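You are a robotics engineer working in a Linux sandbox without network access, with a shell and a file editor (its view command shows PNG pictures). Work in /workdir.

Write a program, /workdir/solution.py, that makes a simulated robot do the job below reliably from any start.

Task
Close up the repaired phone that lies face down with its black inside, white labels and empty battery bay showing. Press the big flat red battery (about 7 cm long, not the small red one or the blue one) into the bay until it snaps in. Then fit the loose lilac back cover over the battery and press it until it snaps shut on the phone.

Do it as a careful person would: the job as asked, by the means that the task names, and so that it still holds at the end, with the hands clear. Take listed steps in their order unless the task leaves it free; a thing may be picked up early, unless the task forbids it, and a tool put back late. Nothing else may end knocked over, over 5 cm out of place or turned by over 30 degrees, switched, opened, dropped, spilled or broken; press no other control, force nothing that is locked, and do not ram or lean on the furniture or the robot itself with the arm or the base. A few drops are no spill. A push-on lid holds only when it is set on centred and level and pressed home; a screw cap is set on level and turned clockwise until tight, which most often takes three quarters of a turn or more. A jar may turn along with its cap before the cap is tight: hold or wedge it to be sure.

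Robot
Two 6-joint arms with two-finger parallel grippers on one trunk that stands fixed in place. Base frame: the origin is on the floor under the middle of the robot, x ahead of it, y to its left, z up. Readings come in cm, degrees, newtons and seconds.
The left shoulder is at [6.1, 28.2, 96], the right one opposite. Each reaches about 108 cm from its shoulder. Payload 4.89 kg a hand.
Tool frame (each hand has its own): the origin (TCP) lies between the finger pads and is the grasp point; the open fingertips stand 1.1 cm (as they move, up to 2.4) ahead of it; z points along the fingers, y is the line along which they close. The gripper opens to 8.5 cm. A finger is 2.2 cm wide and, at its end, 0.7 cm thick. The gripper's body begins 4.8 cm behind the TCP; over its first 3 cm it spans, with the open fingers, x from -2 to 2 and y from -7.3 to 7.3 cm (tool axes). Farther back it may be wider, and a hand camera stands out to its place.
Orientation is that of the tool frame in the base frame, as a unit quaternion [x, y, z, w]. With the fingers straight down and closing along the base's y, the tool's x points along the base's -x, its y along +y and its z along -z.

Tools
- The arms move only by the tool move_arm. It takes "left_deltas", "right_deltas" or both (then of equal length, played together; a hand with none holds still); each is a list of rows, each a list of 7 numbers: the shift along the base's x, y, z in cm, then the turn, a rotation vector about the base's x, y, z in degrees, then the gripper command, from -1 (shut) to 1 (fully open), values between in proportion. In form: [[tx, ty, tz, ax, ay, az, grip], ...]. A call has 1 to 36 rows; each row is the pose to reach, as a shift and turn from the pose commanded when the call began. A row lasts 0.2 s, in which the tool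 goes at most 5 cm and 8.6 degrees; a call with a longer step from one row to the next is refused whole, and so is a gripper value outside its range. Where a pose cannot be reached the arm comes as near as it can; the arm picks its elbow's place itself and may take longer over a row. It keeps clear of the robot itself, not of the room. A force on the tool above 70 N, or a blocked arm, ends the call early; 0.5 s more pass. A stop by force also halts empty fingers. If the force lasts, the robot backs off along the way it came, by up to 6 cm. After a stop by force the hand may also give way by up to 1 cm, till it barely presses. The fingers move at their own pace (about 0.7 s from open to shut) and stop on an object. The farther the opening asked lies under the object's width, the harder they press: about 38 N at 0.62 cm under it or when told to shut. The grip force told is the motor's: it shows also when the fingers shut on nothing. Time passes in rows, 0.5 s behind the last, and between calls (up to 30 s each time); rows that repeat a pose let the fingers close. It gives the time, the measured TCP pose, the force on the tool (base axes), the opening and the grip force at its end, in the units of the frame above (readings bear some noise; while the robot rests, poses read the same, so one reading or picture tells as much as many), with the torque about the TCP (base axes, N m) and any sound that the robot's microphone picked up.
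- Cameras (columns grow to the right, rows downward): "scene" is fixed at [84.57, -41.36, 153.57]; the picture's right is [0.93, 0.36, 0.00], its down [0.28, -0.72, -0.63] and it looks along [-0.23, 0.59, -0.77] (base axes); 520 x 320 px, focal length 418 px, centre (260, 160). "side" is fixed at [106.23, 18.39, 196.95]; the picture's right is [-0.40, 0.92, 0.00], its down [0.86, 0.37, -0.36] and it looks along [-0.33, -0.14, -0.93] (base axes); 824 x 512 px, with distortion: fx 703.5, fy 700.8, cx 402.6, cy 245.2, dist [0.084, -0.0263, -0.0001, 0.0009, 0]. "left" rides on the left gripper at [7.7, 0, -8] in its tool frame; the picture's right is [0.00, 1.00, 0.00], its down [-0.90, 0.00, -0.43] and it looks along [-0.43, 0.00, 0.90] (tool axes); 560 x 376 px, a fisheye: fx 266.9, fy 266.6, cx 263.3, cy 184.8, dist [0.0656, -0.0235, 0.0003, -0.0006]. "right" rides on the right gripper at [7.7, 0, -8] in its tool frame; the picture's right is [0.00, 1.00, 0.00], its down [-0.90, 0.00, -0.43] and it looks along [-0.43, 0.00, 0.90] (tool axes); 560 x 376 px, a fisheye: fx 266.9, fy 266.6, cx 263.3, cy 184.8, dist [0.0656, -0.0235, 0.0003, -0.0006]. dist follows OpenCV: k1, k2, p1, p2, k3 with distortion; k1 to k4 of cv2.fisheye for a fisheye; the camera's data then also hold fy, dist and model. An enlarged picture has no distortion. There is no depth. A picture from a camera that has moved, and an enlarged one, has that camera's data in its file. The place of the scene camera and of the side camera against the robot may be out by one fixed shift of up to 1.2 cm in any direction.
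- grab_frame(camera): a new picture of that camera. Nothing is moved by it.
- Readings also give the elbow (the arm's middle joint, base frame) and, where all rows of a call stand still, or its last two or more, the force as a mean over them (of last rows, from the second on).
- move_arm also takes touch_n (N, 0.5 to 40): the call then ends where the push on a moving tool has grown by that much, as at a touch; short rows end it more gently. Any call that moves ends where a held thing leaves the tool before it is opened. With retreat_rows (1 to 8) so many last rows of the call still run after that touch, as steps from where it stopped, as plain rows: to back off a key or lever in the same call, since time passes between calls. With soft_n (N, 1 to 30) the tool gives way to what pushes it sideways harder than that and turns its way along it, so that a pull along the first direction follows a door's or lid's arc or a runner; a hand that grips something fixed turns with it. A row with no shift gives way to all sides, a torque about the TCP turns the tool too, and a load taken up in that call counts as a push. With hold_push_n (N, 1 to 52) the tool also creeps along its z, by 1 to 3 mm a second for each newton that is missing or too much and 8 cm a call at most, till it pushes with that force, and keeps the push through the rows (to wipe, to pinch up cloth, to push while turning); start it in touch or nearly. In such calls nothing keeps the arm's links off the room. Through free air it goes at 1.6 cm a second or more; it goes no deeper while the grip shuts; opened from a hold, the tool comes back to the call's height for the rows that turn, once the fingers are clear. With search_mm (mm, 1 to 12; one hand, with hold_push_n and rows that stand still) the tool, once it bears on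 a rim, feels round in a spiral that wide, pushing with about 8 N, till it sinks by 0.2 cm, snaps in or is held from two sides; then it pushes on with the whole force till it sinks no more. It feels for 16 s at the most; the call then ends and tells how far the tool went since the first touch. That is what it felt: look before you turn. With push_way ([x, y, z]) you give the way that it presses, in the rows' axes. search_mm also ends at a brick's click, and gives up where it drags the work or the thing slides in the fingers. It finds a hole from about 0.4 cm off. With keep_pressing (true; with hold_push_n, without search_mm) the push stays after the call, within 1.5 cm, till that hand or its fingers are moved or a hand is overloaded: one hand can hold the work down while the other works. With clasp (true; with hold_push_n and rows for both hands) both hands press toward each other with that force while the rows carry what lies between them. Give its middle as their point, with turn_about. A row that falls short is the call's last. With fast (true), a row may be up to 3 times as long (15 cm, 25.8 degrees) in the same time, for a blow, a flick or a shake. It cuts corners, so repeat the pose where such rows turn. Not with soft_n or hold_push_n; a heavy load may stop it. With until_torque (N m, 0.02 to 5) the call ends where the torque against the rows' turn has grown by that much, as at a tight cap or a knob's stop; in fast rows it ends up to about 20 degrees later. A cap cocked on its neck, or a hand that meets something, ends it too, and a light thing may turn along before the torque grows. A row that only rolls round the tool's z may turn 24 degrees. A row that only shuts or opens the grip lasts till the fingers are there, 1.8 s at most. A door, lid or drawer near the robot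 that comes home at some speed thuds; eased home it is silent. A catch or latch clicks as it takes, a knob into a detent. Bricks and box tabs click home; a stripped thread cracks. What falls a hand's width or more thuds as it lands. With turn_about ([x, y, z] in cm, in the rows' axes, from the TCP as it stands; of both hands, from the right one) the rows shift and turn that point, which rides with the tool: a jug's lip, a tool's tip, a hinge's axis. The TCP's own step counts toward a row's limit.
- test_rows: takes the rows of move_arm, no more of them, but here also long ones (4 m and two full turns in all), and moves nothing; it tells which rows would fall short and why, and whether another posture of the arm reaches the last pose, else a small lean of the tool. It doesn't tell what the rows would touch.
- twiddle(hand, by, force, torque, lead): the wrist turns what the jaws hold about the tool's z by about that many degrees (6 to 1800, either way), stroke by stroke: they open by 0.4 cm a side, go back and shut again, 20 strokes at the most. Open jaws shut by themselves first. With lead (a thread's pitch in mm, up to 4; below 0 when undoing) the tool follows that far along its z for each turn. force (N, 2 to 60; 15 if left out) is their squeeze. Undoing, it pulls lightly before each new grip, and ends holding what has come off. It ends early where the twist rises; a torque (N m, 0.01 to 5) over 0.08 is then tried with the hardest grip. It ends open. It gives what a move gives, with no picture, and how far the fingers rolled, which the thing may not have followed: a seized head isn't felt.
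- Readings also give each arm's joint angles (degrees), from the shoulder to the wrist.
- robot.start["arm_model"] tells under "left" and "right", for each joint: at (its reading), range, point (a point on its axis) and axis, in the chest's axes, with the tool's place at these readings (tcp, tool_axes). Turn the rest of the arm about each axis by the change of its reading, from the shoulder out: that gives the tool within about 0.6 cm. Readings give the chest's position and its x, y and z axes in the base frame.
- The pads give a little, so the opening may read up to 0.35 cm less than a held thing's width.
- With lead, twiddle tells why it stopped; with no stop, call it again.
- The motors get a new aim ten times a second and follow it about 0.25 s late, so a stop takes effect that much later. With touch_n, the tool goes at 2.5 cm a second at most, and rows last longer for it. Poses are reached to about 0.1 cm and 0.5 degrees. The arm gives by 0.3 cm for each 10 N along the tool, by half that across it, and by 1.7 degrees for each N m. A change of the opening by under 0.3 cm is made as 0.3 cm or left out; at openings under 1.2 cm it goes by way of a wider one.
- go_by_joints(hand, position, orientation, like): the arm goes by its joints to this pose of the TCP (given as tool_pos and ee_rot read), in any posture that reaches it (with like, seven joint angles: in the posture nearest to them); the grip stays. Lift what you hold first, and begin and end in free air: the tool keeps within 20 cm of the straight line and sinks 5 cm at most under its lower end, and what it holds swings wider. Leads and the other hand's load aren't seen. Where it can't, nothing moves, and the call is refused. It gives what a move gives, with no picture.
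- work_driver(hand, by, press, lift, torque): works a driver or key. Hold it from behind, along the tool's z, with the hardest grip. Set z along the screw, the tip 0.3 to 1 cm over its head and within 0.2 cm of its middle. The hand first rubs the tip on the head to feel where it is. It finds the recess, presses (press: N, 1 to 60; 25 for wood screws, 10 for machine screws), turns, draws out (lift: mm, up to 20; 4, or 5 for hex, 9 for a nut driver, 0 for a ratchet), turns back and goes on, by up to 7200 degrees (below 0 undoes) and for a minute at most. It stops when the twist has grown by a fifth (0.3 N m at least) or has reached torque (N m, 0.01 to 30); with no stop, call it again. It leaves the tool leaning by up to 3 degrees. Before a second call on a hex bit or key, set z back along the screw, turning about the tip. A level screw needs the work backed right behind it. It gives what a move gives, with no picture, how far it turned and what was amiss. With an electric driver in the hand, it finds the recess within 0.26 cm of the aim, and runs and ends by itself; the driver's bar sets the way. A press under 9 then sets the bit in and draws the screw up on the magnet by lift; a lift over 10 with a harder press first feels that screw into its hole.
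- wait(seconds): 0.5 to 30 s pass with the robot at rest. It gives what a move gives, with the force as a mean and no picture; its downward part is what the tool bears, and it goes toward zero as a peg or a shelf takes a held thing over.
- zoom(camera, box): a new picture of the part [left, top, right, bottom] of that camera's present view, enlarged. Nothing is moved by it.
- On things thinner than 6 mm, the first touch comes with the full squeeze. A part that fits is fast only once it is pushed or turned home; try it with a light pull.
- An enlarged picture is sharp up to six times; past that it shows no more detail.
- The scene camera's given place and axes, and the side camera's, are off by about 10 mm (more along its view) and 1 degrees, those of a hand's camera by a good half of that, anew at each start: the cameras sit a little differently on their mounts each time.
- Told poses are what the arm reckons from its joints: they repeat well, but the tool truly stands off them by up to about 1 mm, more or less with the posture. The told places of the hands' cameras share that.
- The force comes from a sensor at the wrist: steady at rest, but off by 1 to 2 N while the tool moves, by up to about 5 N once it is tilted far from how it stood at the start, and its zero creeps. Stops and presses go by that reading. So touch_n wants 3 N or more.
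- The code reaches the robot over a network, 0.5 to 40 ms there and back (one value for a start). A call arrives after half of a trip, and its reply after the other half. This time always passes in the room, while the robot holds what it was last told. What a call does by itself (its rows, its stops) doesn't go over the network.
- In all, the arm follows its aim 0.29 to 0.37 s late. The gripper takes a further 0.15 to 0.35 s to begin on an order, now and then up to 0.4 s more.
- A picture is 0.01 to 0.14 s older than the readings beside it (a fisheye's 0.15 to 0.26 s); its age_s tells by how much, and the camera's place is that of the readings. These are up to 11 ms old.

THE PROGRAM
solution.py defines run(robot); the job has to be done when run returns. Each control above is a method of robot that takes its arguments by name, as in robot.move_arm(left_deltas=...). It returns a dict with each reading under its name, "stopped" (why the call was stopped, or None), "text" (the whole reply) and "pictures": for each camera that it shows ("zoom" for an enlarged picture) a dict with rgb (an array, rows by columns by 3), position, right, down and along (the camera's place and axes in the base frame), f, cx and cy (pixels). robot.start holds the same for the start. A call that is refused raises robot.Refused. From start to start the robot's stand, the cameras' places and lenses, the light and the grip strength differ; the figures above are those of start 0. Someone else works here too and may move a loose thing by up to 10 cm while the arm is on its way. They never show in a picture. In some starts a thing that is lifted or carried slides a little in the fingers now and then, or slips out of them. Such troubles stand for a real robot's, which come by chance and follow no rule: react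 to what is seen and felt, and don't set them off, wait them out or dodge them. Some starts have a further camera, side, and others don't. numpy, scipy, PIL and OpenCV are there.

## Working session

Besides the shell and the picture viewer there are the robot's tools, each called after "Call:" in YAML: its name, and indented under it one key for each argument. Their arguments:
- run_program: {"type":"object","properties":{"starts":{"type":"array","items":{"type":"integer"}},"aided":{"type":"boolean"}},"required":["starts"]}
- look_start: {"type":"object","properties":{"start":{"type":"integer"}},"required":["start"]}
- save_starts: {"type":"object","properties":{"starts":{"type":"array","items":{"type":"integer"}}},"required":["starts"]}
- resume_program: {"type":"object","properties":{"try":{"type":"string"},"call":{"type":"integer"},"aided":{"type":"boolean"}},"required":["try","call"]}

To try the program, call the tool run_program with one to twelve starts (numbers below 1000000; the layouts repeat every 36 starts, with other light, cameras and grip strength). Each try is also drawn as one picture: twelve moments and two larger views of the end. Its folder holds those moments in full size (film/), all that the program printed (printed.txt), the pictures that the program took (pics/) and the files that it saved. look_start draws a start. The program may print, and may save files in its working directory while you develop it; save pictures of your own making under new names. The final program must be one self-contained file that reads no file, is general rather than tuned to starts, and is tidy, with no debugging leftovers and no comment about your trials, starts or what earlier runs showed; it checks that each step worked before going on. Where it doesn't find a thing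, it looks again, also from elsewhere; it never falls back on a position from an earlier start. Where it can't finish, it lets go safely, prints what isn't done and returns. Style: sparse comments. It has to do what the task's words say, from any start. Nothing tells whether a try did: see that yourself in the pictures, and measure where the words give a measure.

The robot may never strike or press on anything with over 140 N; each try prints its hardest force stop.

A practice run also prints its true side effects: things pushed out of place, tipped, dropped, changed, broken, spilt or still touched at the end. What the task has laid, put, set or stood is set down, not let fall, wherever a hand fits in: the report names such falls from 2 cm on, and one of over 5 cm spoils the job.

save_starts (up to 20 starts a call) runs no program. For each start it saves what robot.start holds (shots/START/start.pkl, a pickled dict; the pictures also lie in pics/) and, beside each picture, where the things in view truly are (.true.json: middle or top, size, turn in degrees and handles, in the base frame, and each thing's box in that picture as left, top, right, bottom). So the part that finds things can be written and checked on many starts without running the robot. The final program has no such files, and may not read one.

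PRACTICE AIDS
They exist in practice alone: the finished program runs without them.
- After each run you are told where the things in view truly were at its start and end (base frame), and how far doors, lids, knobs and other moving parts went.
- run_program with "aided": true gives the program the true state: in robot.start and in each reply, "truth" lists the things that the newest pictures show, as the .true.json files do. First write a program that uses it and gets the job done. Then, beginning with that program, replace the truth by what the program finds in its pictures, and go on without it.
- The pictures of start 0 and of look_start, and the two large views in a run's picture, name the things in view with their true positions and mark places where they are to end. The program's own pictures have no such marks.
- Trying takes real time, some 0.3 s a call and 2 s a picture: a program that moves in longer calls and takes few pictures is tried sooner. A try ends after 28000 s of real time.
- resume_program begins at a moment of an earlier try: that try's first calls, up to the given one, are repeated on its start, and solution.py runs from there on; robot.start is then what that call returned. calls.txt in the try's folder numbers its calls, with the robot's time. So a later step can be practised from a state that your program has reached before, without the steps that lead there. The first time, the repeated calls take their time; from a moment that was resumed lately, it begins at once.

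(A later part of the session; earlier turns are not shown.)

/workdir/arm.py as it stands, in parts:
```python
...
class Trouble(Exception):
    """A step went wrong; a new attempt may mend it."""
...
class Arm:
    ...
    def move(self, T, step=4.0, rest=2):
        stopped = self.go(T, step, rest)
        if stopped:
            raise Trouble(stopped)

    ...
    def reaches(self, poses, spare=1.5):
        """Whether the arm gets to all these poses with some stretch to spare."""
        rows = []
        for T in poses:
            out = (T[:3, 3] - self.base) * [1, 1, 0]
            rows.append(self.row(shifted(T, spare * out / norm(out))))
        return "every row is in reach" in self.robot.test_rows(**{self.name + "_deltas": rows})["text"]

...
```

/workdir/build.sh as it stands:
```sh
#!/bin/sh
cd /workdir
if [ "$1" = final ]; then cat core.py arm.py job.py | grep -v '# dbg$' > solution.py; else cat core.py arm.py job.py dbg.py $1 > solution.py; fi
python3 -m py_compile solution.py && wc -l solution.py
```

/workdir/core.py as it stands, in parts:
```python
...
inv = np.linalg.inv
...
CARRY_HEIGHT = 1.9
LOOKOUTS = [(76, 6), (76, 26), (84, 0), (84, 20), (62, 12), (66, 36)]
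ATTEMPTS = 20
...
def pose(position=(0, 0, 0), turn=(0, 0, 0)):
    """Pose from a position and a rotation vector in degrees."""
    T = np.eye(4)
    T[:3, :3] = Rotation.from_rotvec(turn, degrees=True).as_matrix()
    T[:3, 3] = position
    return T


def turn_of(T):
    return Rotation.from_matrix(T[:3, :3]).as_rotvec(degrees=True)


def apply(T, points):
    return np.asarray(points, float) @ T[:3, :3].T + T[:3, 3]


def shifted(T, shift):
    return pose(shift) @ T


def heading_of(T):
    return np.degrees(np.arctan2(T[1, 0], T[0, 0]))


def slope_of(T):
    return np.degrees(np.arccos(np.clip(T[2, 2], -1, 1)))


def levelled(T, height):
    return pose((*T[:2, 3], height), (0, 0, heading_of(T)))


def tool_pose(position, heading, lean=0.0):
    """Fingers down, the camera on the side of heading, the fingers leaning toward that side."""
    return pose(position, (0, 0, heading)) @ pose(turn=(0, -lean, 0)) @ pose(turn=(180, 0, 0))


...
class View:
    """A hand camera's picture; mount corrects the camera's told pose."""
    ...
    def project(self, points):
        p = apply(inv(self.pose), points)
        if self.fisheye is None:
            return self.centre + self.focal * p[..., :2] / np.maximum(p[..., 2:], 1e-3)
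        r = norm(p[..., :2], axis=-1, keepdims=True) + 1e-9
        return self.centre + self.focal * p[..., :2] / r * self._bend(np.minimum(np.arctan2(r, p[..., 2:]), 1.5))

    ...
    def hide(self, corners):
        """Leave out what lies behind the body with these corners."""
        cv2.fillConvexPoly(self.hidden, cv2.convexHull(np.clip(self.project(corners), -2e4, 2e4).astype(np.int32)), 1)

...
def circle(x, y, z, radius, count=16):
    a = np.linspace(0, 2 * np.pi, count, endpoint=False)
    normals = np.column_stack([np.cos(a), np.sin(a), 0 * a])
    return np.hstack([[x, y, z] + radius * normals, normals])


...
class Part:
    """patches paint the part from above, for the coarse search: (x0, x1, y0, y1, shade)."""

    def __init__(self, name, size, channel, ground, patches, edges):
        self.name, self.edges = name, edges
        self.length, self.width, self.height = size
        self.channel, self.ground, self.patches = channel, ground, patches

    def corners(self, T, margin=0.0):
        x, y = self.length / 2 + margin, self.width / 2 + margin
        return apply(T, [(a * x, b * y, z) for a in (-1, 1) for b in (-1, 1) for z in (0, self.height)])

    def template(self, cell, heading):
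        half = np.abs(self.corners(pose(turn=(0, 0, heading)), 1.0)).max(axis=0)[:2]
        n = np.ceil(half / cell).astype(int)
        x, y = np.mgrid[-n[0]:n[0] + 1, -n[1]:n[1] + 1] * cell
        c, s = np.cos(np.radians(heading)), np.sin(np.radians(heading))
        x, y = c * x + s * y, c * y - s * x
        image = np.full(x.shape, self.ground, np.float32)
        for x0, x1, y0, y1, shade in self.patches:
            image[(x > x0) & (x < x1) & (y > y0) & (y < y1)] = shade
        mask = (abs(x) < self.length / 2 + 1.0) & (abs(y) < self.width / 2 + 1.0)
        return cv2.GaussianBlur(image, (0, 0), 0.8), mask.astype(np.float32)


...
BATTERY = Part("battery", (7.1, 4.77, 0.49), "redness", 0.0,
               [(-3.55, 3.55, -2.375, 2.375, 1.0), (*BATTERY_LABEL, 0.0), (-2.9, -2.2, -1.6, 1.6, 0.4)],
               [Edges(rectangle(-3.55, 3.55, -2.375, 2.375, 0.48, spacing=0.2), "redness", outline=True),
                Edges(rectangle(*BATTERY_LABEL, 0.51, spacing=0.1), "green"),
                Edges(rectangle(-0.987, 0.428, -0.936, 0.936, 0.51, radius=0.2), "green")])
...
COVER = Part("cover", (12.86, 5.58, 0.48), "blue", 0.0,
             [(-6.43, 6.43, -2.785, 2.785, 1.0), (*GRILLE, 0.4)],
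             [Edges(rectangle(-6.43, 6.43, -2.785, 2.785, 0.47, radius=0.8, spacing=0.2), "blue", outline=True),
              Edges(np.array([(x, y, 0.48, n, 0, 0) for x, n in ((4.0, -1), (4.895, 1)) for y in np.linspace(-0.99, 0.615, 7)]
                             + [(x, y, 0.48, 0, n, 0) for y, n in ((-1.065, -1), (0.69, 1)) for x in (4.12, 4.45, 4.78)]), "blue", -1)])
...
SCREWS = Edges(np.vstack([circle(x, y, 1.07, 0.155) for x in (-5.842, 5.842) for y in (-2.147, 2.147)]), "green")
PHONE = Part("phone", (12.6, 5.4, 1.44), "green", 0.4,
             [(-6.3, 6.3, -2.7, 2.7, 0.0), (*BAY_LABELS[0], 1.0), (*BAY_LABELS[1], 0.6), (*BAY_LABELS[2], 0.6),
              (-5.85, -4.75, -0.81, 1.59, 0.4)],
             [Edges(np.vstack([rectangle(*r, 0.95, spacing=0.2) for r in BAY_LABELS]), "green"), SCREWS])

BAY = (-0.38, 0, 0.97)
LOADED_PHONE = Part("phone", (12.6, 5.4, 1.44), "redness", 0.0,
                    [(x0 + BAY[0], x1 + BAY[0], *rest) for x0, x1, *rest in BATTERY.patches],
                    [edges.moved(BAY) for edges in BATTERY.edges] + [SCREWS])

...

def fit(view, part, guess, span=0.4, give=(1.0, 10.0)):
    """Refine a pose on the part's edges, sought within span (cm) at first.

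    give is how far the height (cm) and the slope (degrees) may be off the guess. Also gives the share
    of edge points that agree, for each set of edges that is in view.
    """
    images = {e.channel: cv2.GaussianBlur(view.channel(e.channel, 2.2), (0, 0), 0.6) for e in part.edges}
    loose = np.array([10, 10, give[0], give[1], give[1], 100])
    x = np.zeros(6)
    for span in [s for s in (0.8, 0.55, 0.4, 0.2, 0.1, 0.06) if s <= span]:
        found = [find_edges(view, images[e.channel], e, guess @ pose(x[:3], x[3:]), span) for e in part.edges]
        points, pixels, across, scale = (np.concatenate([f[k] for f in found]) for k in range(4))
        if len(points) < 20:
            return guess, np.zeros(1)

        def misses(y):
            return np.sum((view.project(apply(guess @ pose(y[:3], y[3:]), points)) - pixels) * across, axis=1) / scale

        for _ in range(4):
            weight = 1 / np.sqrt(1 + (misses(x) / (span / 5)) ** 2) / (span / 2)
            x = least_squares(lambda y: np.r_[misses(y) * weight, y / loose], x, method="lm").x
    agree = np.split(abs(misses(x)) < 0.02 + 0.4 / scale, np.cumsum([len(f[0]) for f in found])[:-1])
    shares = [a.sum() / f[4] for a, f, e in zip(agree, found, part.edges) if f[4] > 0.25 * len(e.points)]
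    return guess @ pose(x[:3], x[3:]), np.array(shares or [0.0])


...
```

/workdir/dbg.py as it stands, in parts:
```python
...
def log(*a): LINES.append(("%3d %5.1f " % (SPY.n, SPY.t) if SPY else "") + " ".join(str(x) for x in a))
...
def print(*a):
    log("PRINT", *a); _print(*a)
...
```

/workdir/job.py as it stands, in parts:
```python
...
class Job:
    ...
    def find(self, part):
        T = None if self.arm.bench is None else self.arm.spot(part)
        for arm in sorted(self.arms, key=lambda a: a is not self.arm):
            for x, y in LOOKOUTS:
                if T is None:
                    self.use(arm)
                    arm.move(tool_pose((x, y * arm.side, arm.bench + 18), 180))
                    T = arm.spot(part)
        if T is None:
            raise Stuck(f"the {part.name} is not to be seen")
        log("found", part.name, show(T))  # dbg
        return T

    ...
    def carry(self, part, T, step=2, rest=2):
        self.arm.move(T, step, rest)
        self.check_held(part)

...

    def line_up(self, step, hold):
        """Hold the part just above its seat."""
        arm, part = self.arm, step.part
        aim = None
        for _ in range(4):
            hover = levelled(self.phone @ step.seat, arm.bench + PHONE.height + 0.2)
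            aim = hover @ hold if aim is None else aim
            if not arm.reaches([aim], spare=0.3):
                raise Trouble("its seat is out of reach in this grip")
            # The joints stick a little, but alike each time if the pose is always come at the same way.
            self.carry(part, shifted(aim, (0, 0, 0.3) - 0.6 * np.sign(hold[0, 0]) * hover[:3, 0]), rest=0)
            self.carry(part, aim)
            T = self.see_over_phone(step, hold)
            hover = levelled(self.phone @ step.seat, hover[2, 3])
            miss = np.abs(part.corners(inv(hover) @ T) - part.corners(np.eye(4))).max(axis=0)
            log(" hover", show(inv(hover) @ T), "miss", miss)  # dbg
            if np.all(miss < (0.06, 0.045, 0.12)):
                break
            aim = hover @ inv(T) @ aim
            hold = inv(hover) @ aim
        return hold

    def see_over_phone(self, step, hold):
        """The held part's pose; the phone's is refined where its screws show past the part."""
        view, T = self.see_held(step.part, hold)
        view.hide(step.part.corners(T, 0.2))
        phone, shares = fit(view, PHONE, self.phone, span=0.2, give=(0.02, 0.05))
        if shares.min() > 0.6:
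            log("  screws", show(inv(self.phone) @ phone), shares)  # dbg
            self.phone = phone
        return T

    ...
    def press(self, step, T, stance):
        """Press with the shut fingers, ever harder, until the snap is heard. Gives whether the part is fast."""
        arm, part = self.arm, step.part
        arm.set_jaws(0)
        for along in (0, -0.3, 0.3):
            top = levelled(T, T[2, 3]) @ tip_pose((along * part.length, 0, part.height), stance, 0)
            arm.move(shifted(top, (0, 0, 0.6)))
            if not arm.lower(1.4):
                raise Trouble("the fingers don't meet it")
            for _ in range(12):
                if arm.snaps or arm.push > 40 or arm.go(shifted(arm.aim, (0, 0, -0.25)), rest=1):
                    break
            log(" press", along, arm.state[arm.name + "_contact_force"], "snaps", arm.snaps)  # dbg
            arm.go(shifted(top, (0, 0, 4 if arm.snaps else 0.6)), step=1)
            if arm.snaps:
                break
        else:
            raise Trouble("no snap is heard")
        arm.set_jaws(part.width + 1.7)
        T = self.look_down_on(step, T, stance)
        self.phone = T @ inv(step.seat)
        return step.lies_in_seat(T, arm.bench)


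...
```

View /workdir/m1.png

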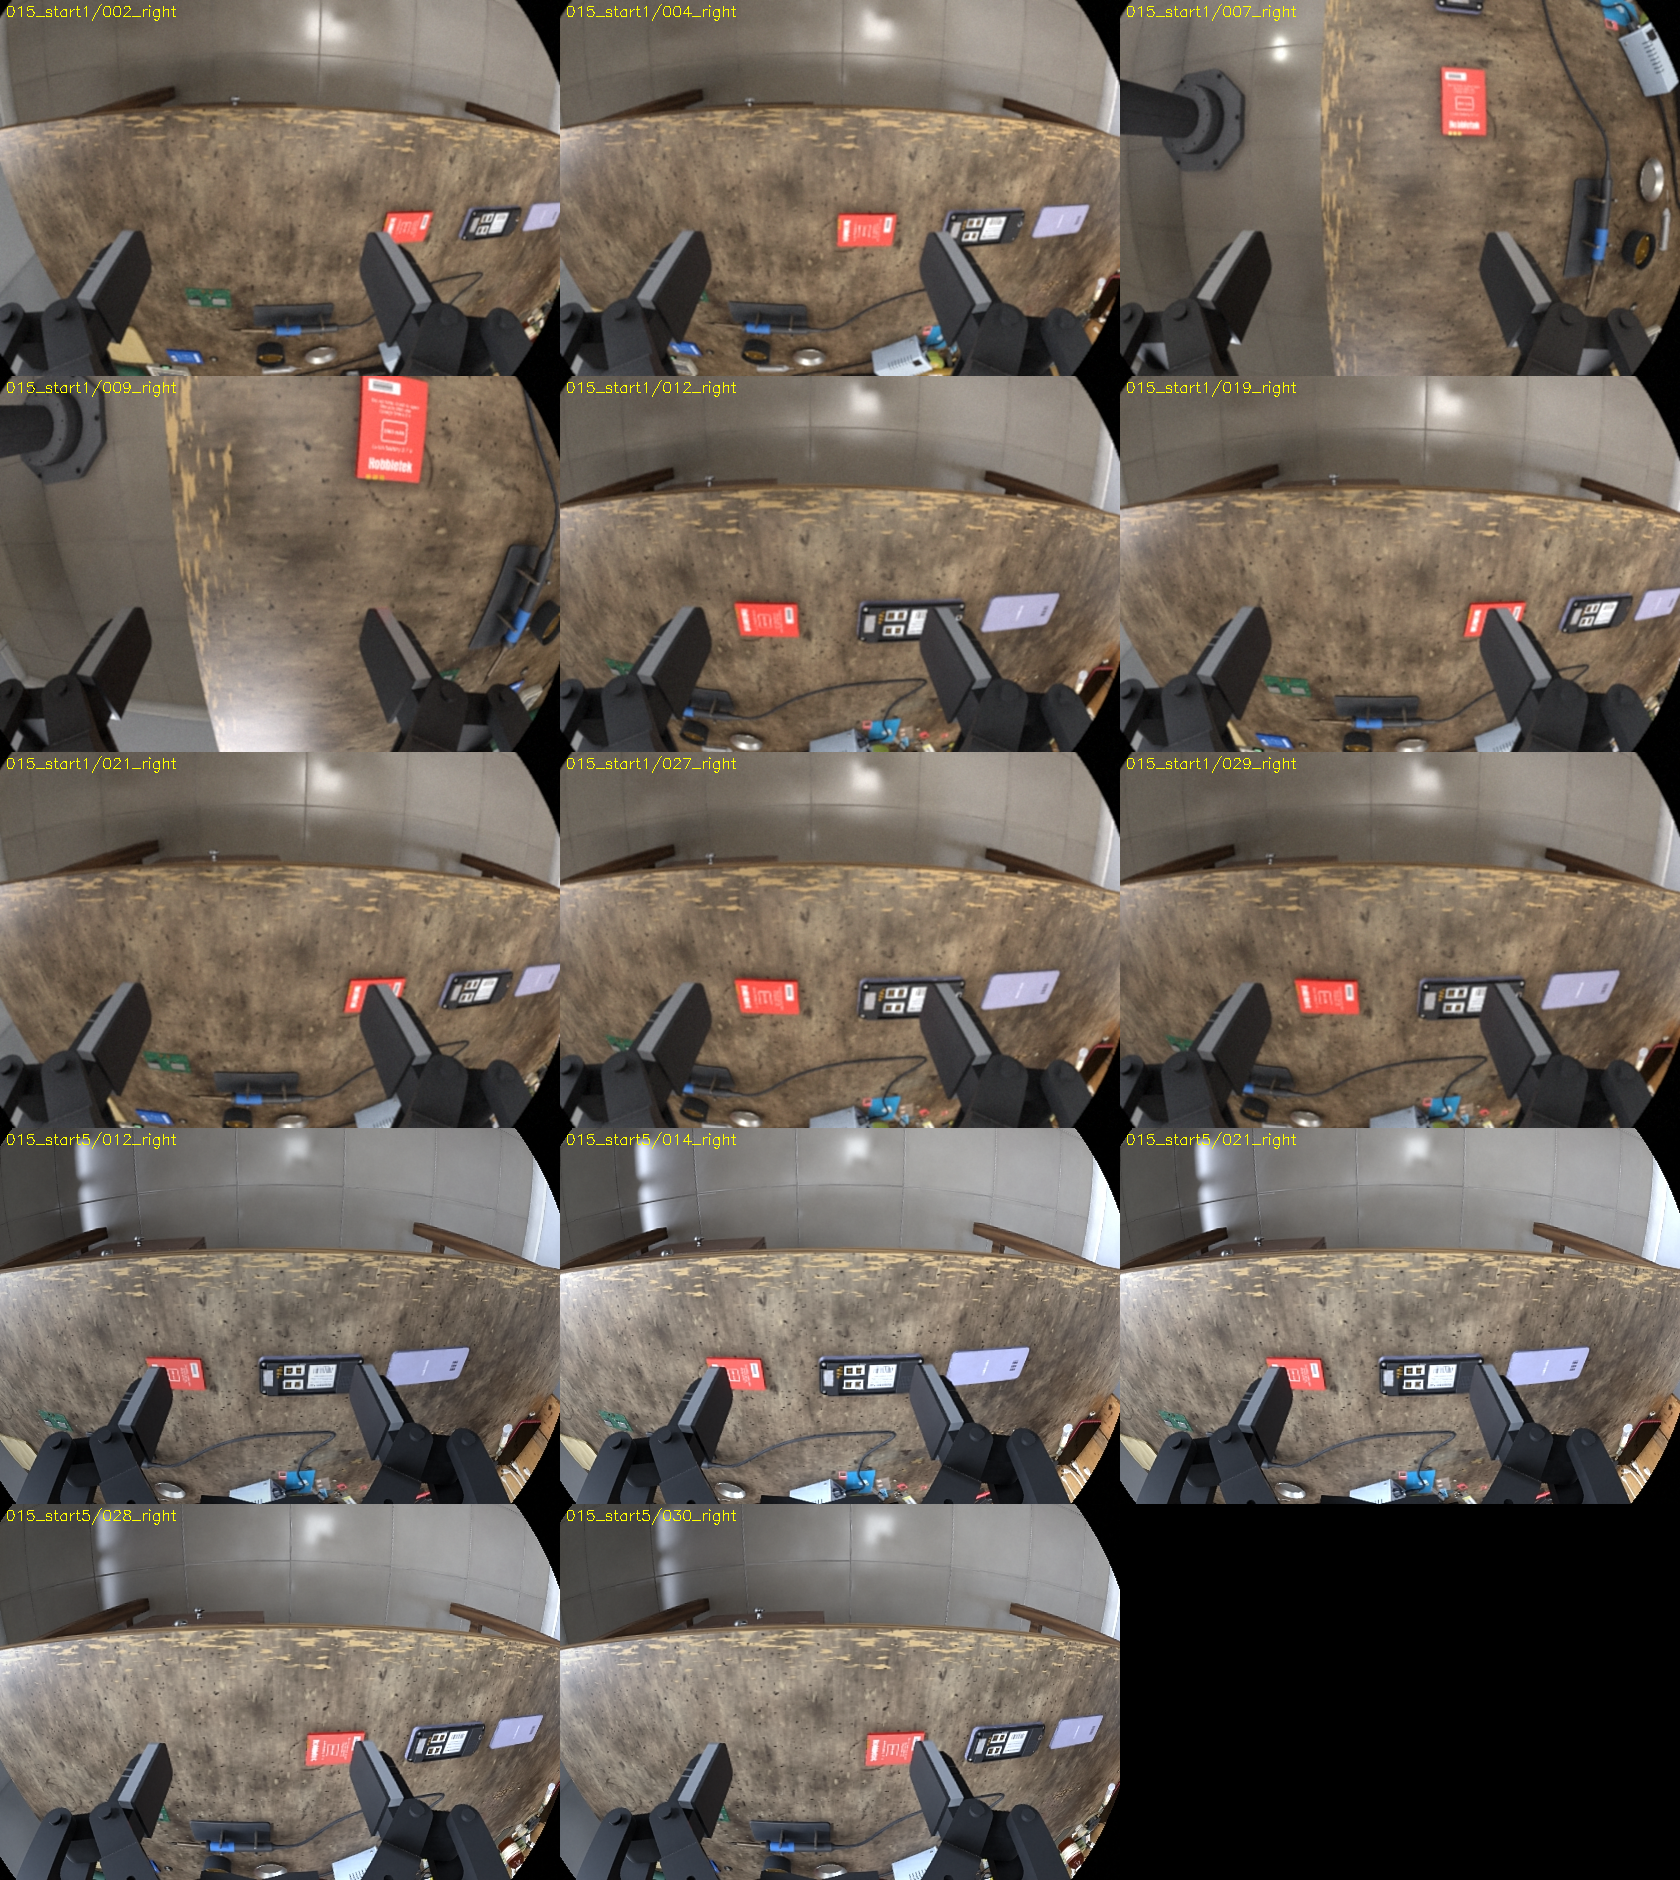

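```bash
cd /workdir && cat > an.py <<'EOF'
import re, pickle, sys, glob
import numpy as np
src = open('/workdir/core.py').read()
exec('\n'.join(l for l in src.split('\n') if not l.endswith('# dbg')))
np.set_printoptions(precision=3, suppress=True, linewidth=200)
def show(T): return "%s h%.2f s%.2f" % (T[:3, 3], heading_of(T), slope_of(T))
def vec(s): return np.array(s.split(), float)
def load(d):
    L = pickle.load(open(d + '/log.pkl', 'rb')); tr = open(d + '/trace.txt').read().split('\n'); M = {}
    for l in tr:
        m = re.search(r'(left|right) survey \[(.*?)\] \[(.*?)\]', l)
        if m: M[m[1]] = pose(vec(m[2]), vec(m[3]))
    def view(n):
        name, kw, r = L[n - 1]
        return View(r['pictures']['zoom' if name == 'zoom' else kw['camera']], M[kw['camera']])
    return L, tr, view
def parse(l):
    m = re.search(r'\[(.*?)\] h([-\d.]+) s', l)
    return int(l.split()[0]), pose(vec(m[1]), (0, 0, float(m[2])))
def draw(view, part, T, img=None):
    img = view.rgb[..., ::-1].copy() if img is None else img
    for e in part.edges:
        for p in view.project(apply(T, e.points)): cv2.circle(img, (int(p[0] * 16), int(p[1] * 16)), 12, (0, 255, 0), -1, cv2.LINE_AA, 4)
    return img
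SCR = Part("s", (1, 1, 1), 0, 0, 0, [SCREWS])
EOF
cat > t3.py <<'EOF'
from an import *
for d in sorted(glob.glob('runs/'+sys.argv[1]+'*')):
    L, tr, view = load(d)
    ab = [l for l in tr if ' above ' in l]
    for l in ab[1:3]:
        n, T = parse(l); v = view(n)
        B, q = fit(v, BATTERY, T)
        P, q2 = fit(v, SCR, B @ inv(pose(BAY)), span=0.2, give=(1, 0.01))
        P3, q3 = fit(v, SCR, B @ inv(pose(BAY)), span=0.2, give=(1, 10))
        print(d, n, 'battery in screws frame', show(inv(P) @ B), q, q2, 'free', turn_of(inv(P3) @ B))
    for l in [l for l in tr if re.search(r'\d phone \[', l)][-1:]:
        n, T = parse(l); v = view(n)
        C = levelled(T, T[2,3]+1.85) @ pose((5.5,0,0)); v.hide(COVER.corners(C, .4))
        P, q = fit(v, LOADED_PHONE, T, give=(1, .05)); print(n, 'joint', show(P), q)
        B, q = fit(v, BATTERY, T @ pose(BAY), give=(1, .05)); print(n, 'batt ', show(B @ inv(pose(BAY))), q)
        B, q = fit(v, BATTERY, T @ pose(BAY), give=(1, 10)); print(n, 'battf', show(B @ inv(pose(BAY))), q)
        B, q = fit(v, SCR, T, give=(1, .05), span=.2); print(n, 'screw', show(B), q)
        img = draw(v, LOADED_PHONE, P); img[v.hidden>0] //= 2; cv2.imwrite('m1.png', cv2.resize(img, None, fx=2, fy=2))
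EOF
python3 t3.py 015
```

```text
runs/015_start1 50 battery in screws frame [-0.38  0.    0.97] h-0.00 s0.00 [0.974 1.    1.   ] [0.] free [-0.  0.  0.]
runs/015_start1 60 battery in screws frame [-0.38  0.    0.97] h0.00 s0.00 [0.974 1.    1.   ] [0.] free [ 0. -0. -0.]
82 joint [89.043  4.962 78.182] h90.10 s0.01 [0.915 0.906]
82 batt  [89.052  4.96  78.203] h89.87 s0.00 [0.915]
82 battf [89.053  4.957 78.194] h89.89 s0.22 [0.915]
82 screw [89.058  4.978 78.17 ] h90.02 s0.00 [1.]
runs/015_start5 47 battery in screws frame [-0.38  0.    0.97] h0.00 s0.00 [0.957 1.    1.   ] [0.] free [-0. -0.  0.]
runs/015_start5 57 battery in screws frame [-0.38  0.    0.97] h-0.00 s0.00 [0.968 1.    1.   ] [0.] free [-0. -0.  0.]
80 joint [89.024  0.051 78.187] h89.95 s0.01 [0.936 0.844]
80 batt  [89.031  0.049 78.21 ] h89.77 s0.00 [0.936]
80 battf [89.033  0.053 78.22 ] h89.94 s0.65 [0.936]
80 screw [89.041  0.053 78.148] h89.86 s0.00 [1.]
```

View /workdir/m1.png

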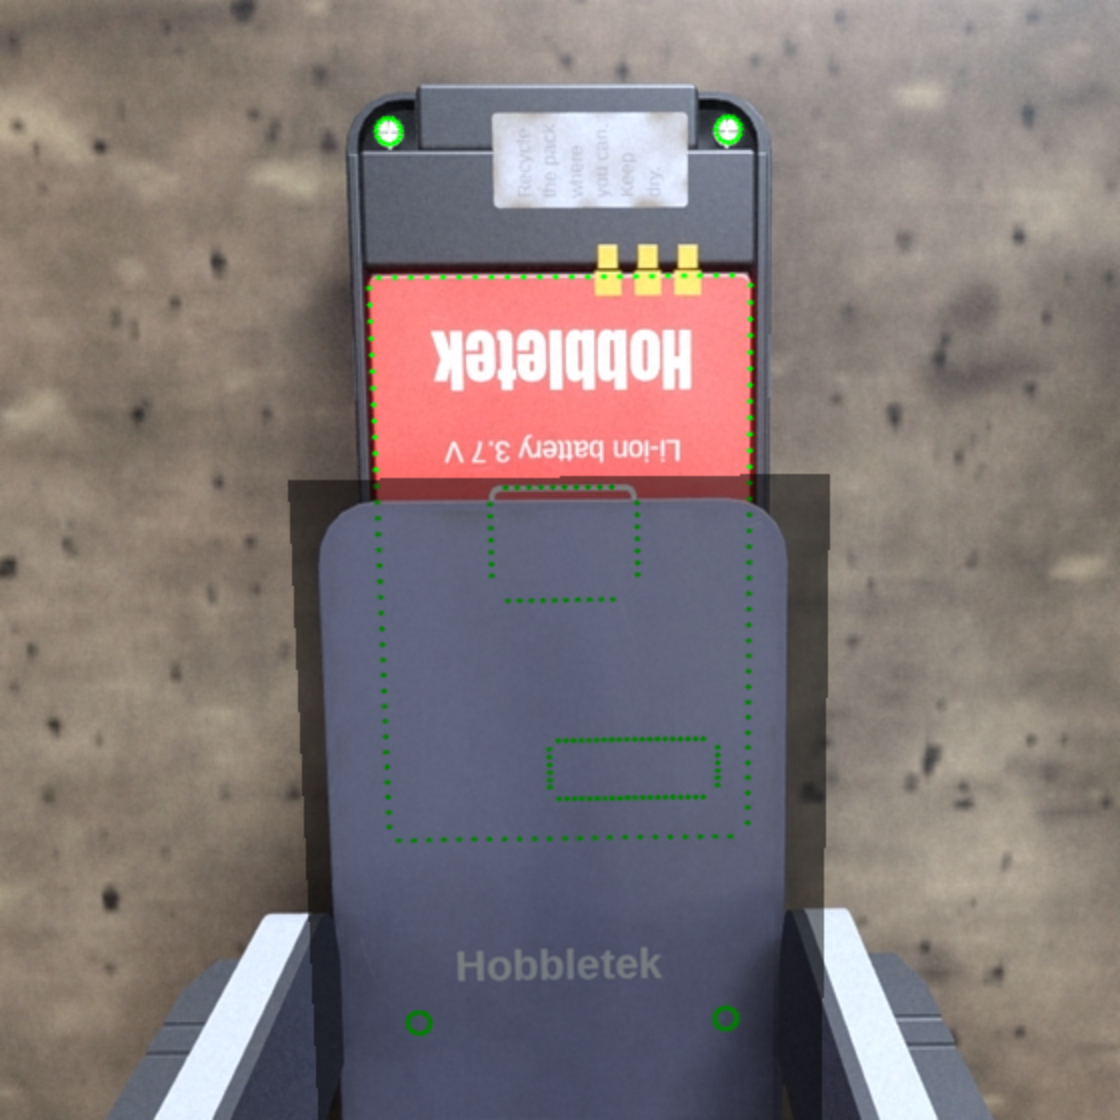

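```bash
cd /workdir && cat > exp6.py <<'EOF'
import numpy as np
from scipy.spatial.transform import Rotation as R
np.set_printoptions(precision=2, suppress=True, linewidth=200)
def run(robot):
    H = "left"
    r = robot.start
    p0 = np.array(r[H + "_tool_pos"]); q0 = R.from_quat(r[H + "_ee_rot"])
    cur = np.zeros(6)
    def mv(points):
        nonlocal cur
        rows = [[float(v) for v in (*(np.array(p) - cur), -1)] for p in points]
        r = robot.move_arm(**{H + "_deltas": rows}); cur = np.array(points[-1], float)
        return np.r_[np.array(r[H + "_tool_pos"]) - p0, (R.from_quat(r[H + "_ee_rot"]) * q0.inv()).as_rotvec(degrees=True)] - cur
    rng = np.random.default_rng(0)
    up = np.array([0, 0, .5, 0, 0, 0])
    for name, off, n in (("short", (0, .6, .3, 0, 0, 0), 1), ("long", (0, 2, .5, 0, 0, 0), 2), ("long+turn", (0, 2, .5, 1.5, 1.5, 1.5), 2), ("slow+turn", (0, 2, .5, 1.5, 1.5, 1.5), 6), ("up+turn", (0, 0, 1, 1.5, 1.5, 1.5), 2), ("none", (0,) * 6, 1)):
        E, F = [], []
        for k in range(8):
            t = np.r_[rng.uniform(-.1, .1, 2), 0, 0, 0, rng.uniform(-.3, .3)] + up
            o = np.array(off)
            E.append(mv([t + o] * 3 + [t + o * (1 - i / n) for i in range(1, n + 1)] + [t] * 2))
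            F.append(mv([t - up * i / 5 for i in range(1, 6)]))
            mv([t])
        print("%-10s" % name, np.mean(E, 0), np.std(E, 0), "| down", np.mean(F, 0), np.std(F, 0), np.std(np.array(F) - E, 0)[:2])
EOF
cp exp6.py solution.py
```

```text
(no output)
```

Call:
resume_program:
  try: "015_start1"
  call: 85

```text
start 1: the program ran to its end; ended at 362 s after 144 calls; force stops 0; side effects: none; picture: runs/016_start1/film.png
truly, at the start (base frame, cm): rear housing middle [89.0, 5.0, 79.1], turned -90.0 degrees; back cover middle [89.0, 22.0, 78.2], turned -90.0 degrees; keypad phone middle [89.0, 5.0, 78.4], turned -90.0 degrees; charging socket middle [105.5, 34.5, 78.1], turned -80.0 degrees; charging socket middle [104.5, 52.6, 78.1], turned -40.0 degrees
truly, at the end (base frame, cm): rear housing middle [91.1, 4.8, 79.1], turned -90.0 degrees; back cover middle [91.0, 4.8, 79.5], turned -90.0 degrees; phone battery middle [91.1, 4.4, 79.2], turned -90.0 degrees; keypad phone middle [91.1, 4.8, 78.4], turned -90.0 degrees; iron cord middle [105.2, -0.2, 78.6]; SIM adapter middle [113.2, 2.3, 78.1], turned 4.0 degrees; station heat knob middle [114.9, 1.4, 80.7], turned to -120.0 degrees (shut -120.0, open 120.0); plastic card middle [116.6, 5.6, 78.0], turned -178.0 degrees; charging socket middle [116.6, 12.5, 78.1], turned -150.0 degrees; station power switch middle [118.5, 3.0, 81.3], turned to -10.0 degrees (shut -10.0, open 10.0); sticker film middle [117.8, 10.3, 78.1], turned -166.0 degrees; soldering station middle [118.8, -0.7, 80.5], turned -148.0 degrees; SIM adapter middle [119.6, 14.6, 78.0], turned -147.0 degrees; carrier tape middle [121.2, 9.7, 78.5], turned -147.0 degrees; rubber gasket middle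 [121.5, 10.1, 78.7]; connector strip middle [121.9, 11.1, 78.1], turned -165.0 degrees
truly, parts that move: station heat knob turns from -120 (shut) to 120 (open) degrees: -120 at the start, -120 to -120 on the way, -120 at the end; station power switch turns from -10 (shut) to 10 (open) degrees: -10 at the start, -10 to -10 on the way, -10 at the end
short      [ 0.01  0.01  0.02 -0.   -0.04  0.35] [0.02 0.01 0.03 0.   0.06 0.08] | down [ 0.01  0.02  0.03 -0.01 -0.03  0.35] [0.02 0.01 0.02 0.03 0.07 0.08] [0.01 0.  ]
long       [ 0.05  0.    0.35  0.03 -0.09  0.17] [0.03 0.01 0.13 0.04 0.06 0.13] | down [ 0.06  0.01  0.42  0.02 -0.12  0.17] [0.02 0.02 0.01 0.05 0.04 0.13] [0.03 0.02]
long+turn  [ 0.06  0.    0.43 -0.15 -0.04  0.25] [0.03 0.03 0.03 0.11 0.08 0.09] | down [ 0.06  0.01  0.43 -0.14 -0.03  0.25] [0.02 0.02 0.01 0.1  0.08 0.09] [0.02 0.02]
slow+turn  [ 0.07  0.01  0.42 -0.08 -0.05  0.16] [0.03 0.03 0.02 0.1  0.14 0.13] | down [ 0.07  0.02  0.42 -0.08 -0.05  0.16] [0.02 0.03 0.01 0.1  0.14 0.13] [0.01 0.02]
up+turn    [ 0.05  0.02  0.41 -0.07  0.02  0.37] [0.03 0.02 0.02 0.09 0.07 0.03] | down [ 0.05  0.02  0.43 -0.04  0.04  0.36] [0.02 0.02 0.02 0.08 0.09 0.05] [0.01 0.02]
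none       [0.07 0.03 0.42 0.   0.03 0.26] [0.03 0.04 0.02 0.   0.02 0.12] | down [0.07 0.04 0.42 0.   0.03 0.26] [0.02 0.03 0.01 0.   0.02 0.12] [0.01 0.02]
```

View /workdir/runs/016_start1/film.png

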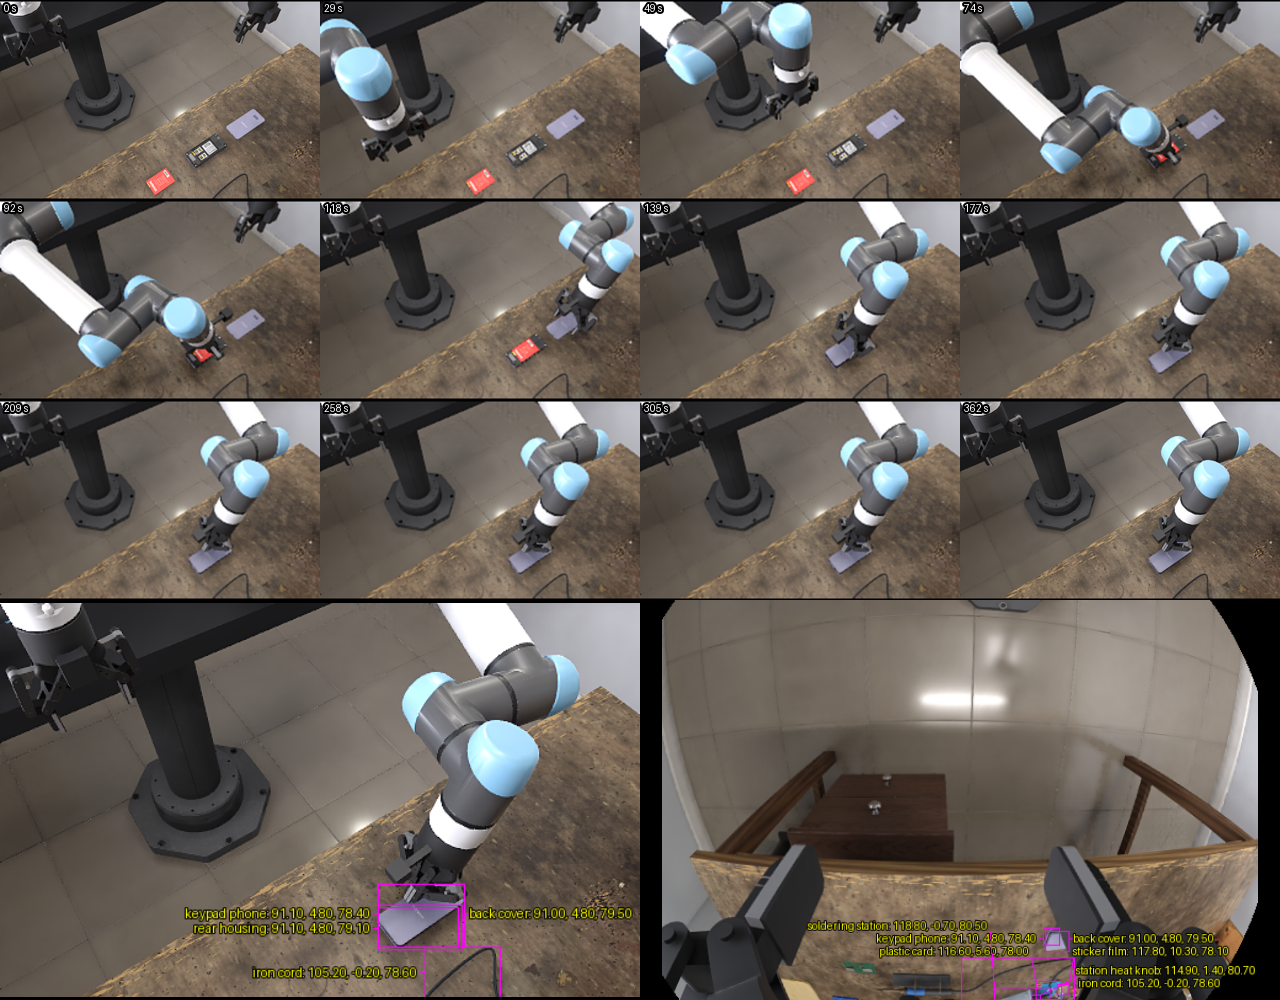

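```bash
cd /workdir && sed -n 84,125p runs/016_start1/calls.txt | tr '\n' ';'; ls runs/016_start1
```

```text
84 126.7 s move_arm;85 128.0 s move_arm;86 130.0 s move_arm;87 131.7 s move_arm;88 132.6 s move_arm;89 134.6 s move_arm;90 136.3 s move_arm;91 137.2 s move_arm;92 139.2 s move_arm;93 140.9 s move_arm;94 141.8 s move_arm;95 143.8 s move_arm;96 145.5 s move_arm;97 146.4 s move_arm;98 148.3 s move_arm;99 150.1 s move_arm;100 151.0 s move_arm;101 152.9 s move_arm;102 154.7 s move_arm;103 155.6 s move_arm;104 157.5 s move_arm;105 159.3 s move_arm;106 160.2 s move_arm;107 162.1 s move_arm;108 163.8 s move_arm;109 164.8 s move_arm;110 166.9 s move_arm;111 169.4 s move_arm;112 170.2 s move_arm;113 172.3 s move_arm;114 174.1 s move_arm;115 175.0 s move_arm;116 177.1 s move_arm;117 178.9 s move_arm;118 179.8 s move_arm;119 181.9 s move_arm;120 183.7 s move_arm;121 184.6 s move_arm;122 186.7 s move_arm;123 188.5 s move_arm;124 189.4 s move_arm;125 191.5 s move_arm;calls.txt
film
film.png
printed.txt
solution.py
```

```bash
cd /workdir && python3 - <<'EOF'
from an import *
L,tr,view=load('runs/015_start1')
cmd=np.zeros(6)
for n in range(81,101):
    name,kw,r=L[n-1]
    if name=='move_arm':
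        cmd+=np.array(kw['left_deltas'][-1][:6])
        print(n,cmd,r['left_tool_pos'],Rotation.from_quat(r['left_ee_rot']).as_euler('xyz',degrees=True),r['left_joint angles'])
    elif name=='zoom':
        print(n,'cam',r['pictures']['zoom']['position'])
EOF
```

```text
81 [  0.    -11.491  -0.011   0.151   0.144  -0.168] [89.03, 10.28, 82.12] [-179.968  -14.782  -90.249] [8.2, 63.2, 0.0, 41.6, 107.0, 75.4, 98.3]
82 cam [89.07  4.86 91.84]
84 [ -0.072 -16.402   0.029   0.151   0.144   0.113] [88.97, 5.36, 82.12] [-179.968  -14.782  -90.249] [11.4, 66.6, 0.0, 35.0, 104.6, 75.5, 101.6]
85 [ -0.07  -17.002  -0.271   0.151   0.144   0.113] [88.97, 4.73, 81.85] [-179.978  -14.793  -90.166] [11.8, 67.2, 0.0, 34.3, 104.6, 75.5, 102.1]
86 cam [88.99 -0.67 91.58]
88 [ -0.035 -16.41    0.07    0.32    0.229   0.256] [89.01, 5.34, 82.16] [179.532 -14.54  -89.532] [11.5, 66.9, 0.0, 34.2, 103.8, 75.7, 102.2]
89 [ -0.034 -17.01   -0.23    0.32    0.229   0.256] [89.03, 4.71, 81.92] [179.532 -14.54  -89.532] [11.9, 67.6, 0.0, 33.2, 103.6, 75.7, 102.6]
90 cam [89.16 -0.77 91.61]
92 [ -0.048 -16.368   0.054   0.191  -0.031  -0.116] [88.98, 5.35, 82.17] [-179.978  -14.793  -90.166] [11.4, 66.5, 0.0, 35.1, 104.6, 75.5, 101.7]
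93 [ -0.047 -16.968  -0.246   0.191  -0.031  -0.116] [88.98, 4.85, 81.88] [-179.978  -14.793  -90.166] [11.8, 67.1, 0.0, 34.3, 104.5, 75.5, 102.0]
94 cam [89.03 -0.56 91.61]
96 [ -0.055 -16.489   0.066   0.34    0.015   0.028] [89.03, 5.21, 82.2] [-179.978  -14.793  -90.166] [11.5, 66.7, 0.0, 34.7, 104.4, 75.5, 101.7]
97 [ -0.053 -17.089  -0.234   0.34    0.015   0.028] [89.03, 4.71, 81.89] [-179.978  -14.793  -90.166] [11.8, 67.3, 0.0, 33.9, 104.4, 75.5, 102.1]
98 cam [89.06 -0.72 91.61]
99 [ -0.053 -17.089  -1.434   0.34    0.015   0.028] [88.99, 4.69, 81.48] [-179.978  -14.793  -90.166] [11.9, 67.5, 0.0, 34.2, 104.8, 75.5, 102.1]
100 cam [89.03 -0.75 91.2 ]
```

```bash
cd /workdir && python3 - <<'EOF'
s=open('core.py').read()
s=s.replace('LOOKOUTS = [(76, 6), (76, 26), (84, 0), (84, 20), (62, 12), (66, 36)]','LOOKOUTS = [(82, 4), (82, 24), (68, 14), (86, 14)]')
s=s.replace('''    """patches paint the part from above, for the coarse search: (x0, x1, y0, y1, shade)."""

    def __init__(self, name, size, channel, ground, patches, edges):
        self.name, self.edges = name, edges
''','''    """patches paint the part from above, for the coarse search: (x0, x1, y0, y1, shade)."""

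    def __init__(self, name, size, channel, ground, patches, edges, lies_flat=False):
        self.name, self.edges, self.lies_flat = name, edges, lies_flat
''')
s=s.replace('''"green"), SCREWS])''','''"green"), SCREWS],
             lies_flat=True)''')
s=s.replace('''+ [SCREWS])''','''+ [SCREWS], lies_flat=True)''')
s=s.replace('''def fit(view, part, guess, span=0.4, give=(1.0, 10.0)):
    """Refine a pose on the part's edges, sought within span (cm) at first.

    give is how far the height (cm) and the slope (degrees) may be off the guess. Also gives the share
    of edge points that agree, for each set of edges that is in view.
    """''','''def fit(view, part, guess, span=0.4, give=1.0):
    """Refine a pose on the part's edges, sought within span (cm) at first.

    give is how far the height may be off the guess. Also gives the share of edge points that agree,
    for each set of edges that is in view.
    """''')
s=s.replace('''    loose = np.array([10, 10, give[0], give[1], give[1], 100])
''','''    tilt = 0.02 if part.lies_flat else 10
    loose = np.array([10, 10, give, tilt, tilt, 100])
''')
open('core.py','w').write(s)
s=open('job.py').read()
s=s.replace("arm.move(tool_pose((x, y * arm.side, arm.bench + 18), 180))","arm.move(tool_pose((x, y * arm.side, arm.bench + 18), 180, -15))")
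s=s.replace("give=(0.02, 0.05))","give=0.02)")
s=s.replace("self.phone = T @ inv(step.seat)","self.phone = levelled(T, T[2, 3]) @ inv(step.seat)")
a=s.index("    def line_up"); b=s.index("    def see_over_phone")
s=s[:a]+'''    def line_up(self, step, hold):
        """Hold the part just above its seat. Gives the tool's pose in the part's frame."""
        arm, part = self.arm, step.part
        height = arm.bench + PHONE.height + 0.2
        aim = levelled(self.phone @ step.seat, height) @ hold
        for _ in range(4):
            if not arm.reaches([aim], spare=0.3):
                raise Trouble("its seat is out of reach in this grip")
            # The arm stops a little short, and alike each time if it always comes the same way.
            self.carry(part, shifted(aim, (0, 0, 0.3) - 0.6 * np.sign(hold[0, 0]) * self.phone[:3, 0]), rest=0)
            self.carry(part, aim)
            T = self.see_over_phone(step, hold)
            hold = inv(T) @ aim
            hover = levelled(self.phone @ step.seat, height)
            miss = inv(hover) @ T
            log(" hover", show(miss))  # dbg
            if abs(heading_of(miss)) > 0.5 or slope_of(miss) > 1:
                aim = hover @ hold
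            elif np.any(abs(miss[:3, 3]) > (0.05, 0.04, 0.15)):
                aim = shifted(aim, 0.8 * (hover[:3, 3] - T[:3, 3]))
            else:
                break
        return hold

'''+s[b:]
open('job.py','w').write(s)
EOF
./build.sh; cat > sm.sh <<'EOF'
#!/bin/sh
for d in /workdir/runs/$1*; do echo "== $d"; grep -v "  fit\|  screws" $d/trace.txt | cut -c1-${2:-170}; done
EOF
chmod +x sm.sh
```

```text
788 solution.py
```

Call:
run_program:
  starts: [0,2,6,7,8,9]
  aided: true

```text
start 0: the program ran to its end; ended at 161 s after 116 calls; force stops 0; side effects: none; picture: runs/017_start0/film.png
truly, at the start (base frame, cm): rear housing middle [84.0, 5.0, 79.1], turned -90.0 degrees; phone battery middle [84.0, -12.0, 78.2], turned -90.0 degrees; back cover middle [84.0, 22.0, 78.2], turned -90.0 degrees; keypad phone middle [84.0, 5.0, 78.4], turned -90.0 degrees
truly, at the end (base frame, cm): rear housing middle [84.1, 5.0, 79.1], turned -90.0 degrees; back cover middle [84.1, 5.0, 79.3], turned -90.0 degrees; phone battery middle [84.1, 4.6, 79.2], turned -90.0 degrees; keypad phone middle [84.1, 5.0, 78.4], turned -90.0 degrees
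truly, parts that move: station heat knob turns from -120 (shut) to 120 (open) degrees: -120 at the start, -120 to -120 on the way, -120 at the end; station power switch turns from -10 (shut) to 10 (open) degrees: -10 at the start, -10 to -10 on the way, -10 at the end
cover: stopped in row 8 (left hand): the held thing left the tool; the commanded pose is now the measured one
Done: the battery and the cover have snapped in.

start 2: the program ran to its end; ended at 142 s after 106 calls; force stops 0; side effects: none; picture: runs/017_start2/film.png
truly, at the start (base frame, cm): rear housing middle [89.0, 0.0, 79.1], turned -90.0 degrees; phone battery middle [89.0, -17.0, 78.2], turned -90.0 degrees; back cover middle [89.0, 17.0, 78.2], turned -90.0 degrees; keypad phone middle [89.0, 0.0, 78.4], turned -90.0 degrees
truly, at the end (base frame, cm): rear housing middle [87.8, -4.3, 79.1], turned -115.0 degrees; phone battery middle [87.6, -4.7, 79.2], turned -114.0 degrees; keypad phone middle [87.8, -4.3, 78.4], turned -115.0 degrees; housing screw middle [92.2, 0.1, 78.8], turned -115.0 degrees; back cover middle [89.1, 5.5, 79.0], turned -89.0 degrees
truly, parts that move: station heat knob turns from -120 (shut) to 120 (open) degrees: -120 at the start, -120 to -120 on the way, -120 at the end; station power switch turns from -10 (shut) to 10 (open) degrees: -10 at the start, -10 to -10 on the way, -10 at the end
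cover: stopped in row 7 (left hand): the held thing left the tool; the commanded pose is now the measured one
cover: the phone is not to be seen
Stopped: the cover or its seat is out of reach.
Not done: snapping in the cover.

start 6: the program ran to its end; ended at 172 s after 122 calls; force stops 0; side effects: none; picture: runs/017_start6/film.png
truly, at the start (base frame, cm): rear housing middle [84.0, 5.0, 79.1], turned -90.0 degrees; back cover middle [84.0, 22.0, 78.2], turned -90.0 degrees; keypad phone middle [84.0, 5.0, 78.4], turned -90.0 degrees; phone battery middle [84.0, -12.0, 78.2], turned -90.0 degrees
truly, at the end (base frame, cm): rear housing middle [84.2, 5.0, 79.1], turned -90.0 degrees; back cover middle [84.2, 5.0, 79.3], turned -90.0 degrees; phone battery middle [84.1, 4.6, 79.2], turned -90.0 degrees; keypad phone middle [84.2, 5.0, 78.4], turned -90.0 degrees; charging socket middle [100.5, 34.5, 78.1], turned -80.0 degrees
truly, parts that move: station heat knob turns from -120 (shut) to 120 (open) degrees: -120 at the start, -120 to -120 on the way, -120 at the end; station power switch turns from -10 (shut) to 10 (open) degrees: -10 at the start, -10 to -10 on the way, -10 at the end
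battery: stopped in row 6 (right hand): the held thing left the tool; the commanded pose is now the measured one
cover: stopped in row 8 (left hand): the held thing left the tool; the commanded pose is now the measured one
Done: the battery and the cover have snapped in.

start 7: the program ran to its end; ended at 139 s after 98 calls; force stops 0; side effects: none; picture: runs/017_start7/film.png
truly, at the start (base frame, cm): rear housing middle [89.0, 5.0, 79.1], turned -90.0 degrees; phone battery middle [89.0, -12.0, 78.2], turned -90.0 degrees; back cover middle [89.0, 22.0, 78.2], turned -90.0 degrees; keypad phone middle [89.0, 5.0, 78.4], turned -90.0 degrees
truly, at the end (base frame, cm): rear housing middle [89.1, 4.9, 79.1], turned -90.0 degrees; housing screw middle [86.9, -0.9, 78.8], turned -90.0 degrees; housing screw middle [91.2, -0.9, 78.8], turned -90.0 degrees; phone battery middle [89.1, 4.5, 79.2], turned -90.0 degrees; back cover middle [89.1, 4.9, 79.3], turned -90.0 degrees; keypad phone middle [89.1, 4.9, 78.4], turned -90.0 degrees
truly, parts that move: station heat knob turns from -120 (shut) to 120 (open) degrees: -120 at the start, -120 to -120 on the way, -120 at the end; station power switch turns from -10 (shut) to 10 (open) degrees: -10 at the start, -10 to -10 on the way, -10 at the end
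Done: the battery and the cover have snapped in.

start 8: the program ran to its end; ended at 145 s after 98 calls; force stops 0; side effects: none; picture: runs/017_start8/film.png
truly, at the start (base frame, cm): rear housing middle [89.0, 0.0, 79.1], turned -90.0 degrees; back cover middle [89.0, 17.0, 78.2], turned -90.0 degrees; phone battery middle [89.0, -17.0, 78.2], turned -90.0 degrees
truly, at the end (base frame, cm): rear housing middle [89.1, 0.0, 79.1], turned -90.0 degrees; housing screw middle [91.2, 5.8, 78.8], turned -90.0 degrees; back cover middle [89.1, 0.0, 79.3], turned -90.0 degrees; phone battery middle [89.1, -0.4, 79.2], turned -89.0 degrees
truly, parts that move: station heat knob turns from -120 (shut) to 120 (open) degrees: -120 at the start, -120 to -120 on the way, -120 at the end; station power switch turns from -10 (shut) to 10 (open) degrees: -10 at the start, -10 to -10 on the way, -10 at the end
Done: the battery and the cover have snapped in.

start 9: the program ran to its end; ended at 141 s after 94 calls; force stops 0; side effects: none; picture: runs/017_start9/film.png
truly, at the start (base frame, cm): rear housing middle [84.0, 5.0, 79.1], turned -90.0 degrees; back cover middle [84.0, 22.0, 78.2], turned -90.0 degrees; keypad phone middle [84.0, 5.0, 78.4], turned -90.0 degrees; phone battery middle [84.0, -12.0, 78.2], turned -90.0 degrees
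truly, at the end (base frame, cm): rear housing middle [84.1, 5.0, 79.1], turned -90.0 degrees; back cover middle [84.1, 5.0, 79.3], turned -90.0 degrees; phone battery middle [84.1, 4.6, 79.2], turned -90.0 degrees; keypad phone middle [84.1, 5.0, 78.4], turned -90.0 degrees; housing screw middle [81.9, -0.9, 78.8], turned -90.0 degrees; housing screw middle [86.2, -0.9, 78.8], turned -90.0 degrees; charging socket middle [100.5, 34.5, 78.1], turned -80.0 degrees
truly, parts that move: station heat knob turns from -120 (shut) to 120 (open) degrees: -120 at the start, -120 to -120 on the way, -120 at the end; station power switch turns from -10 (shut) to 10 (open) degrees: -10 at the start, -10 to -10 on the way, -10 at the end
Done: the battery and the cover have snapped in.
```

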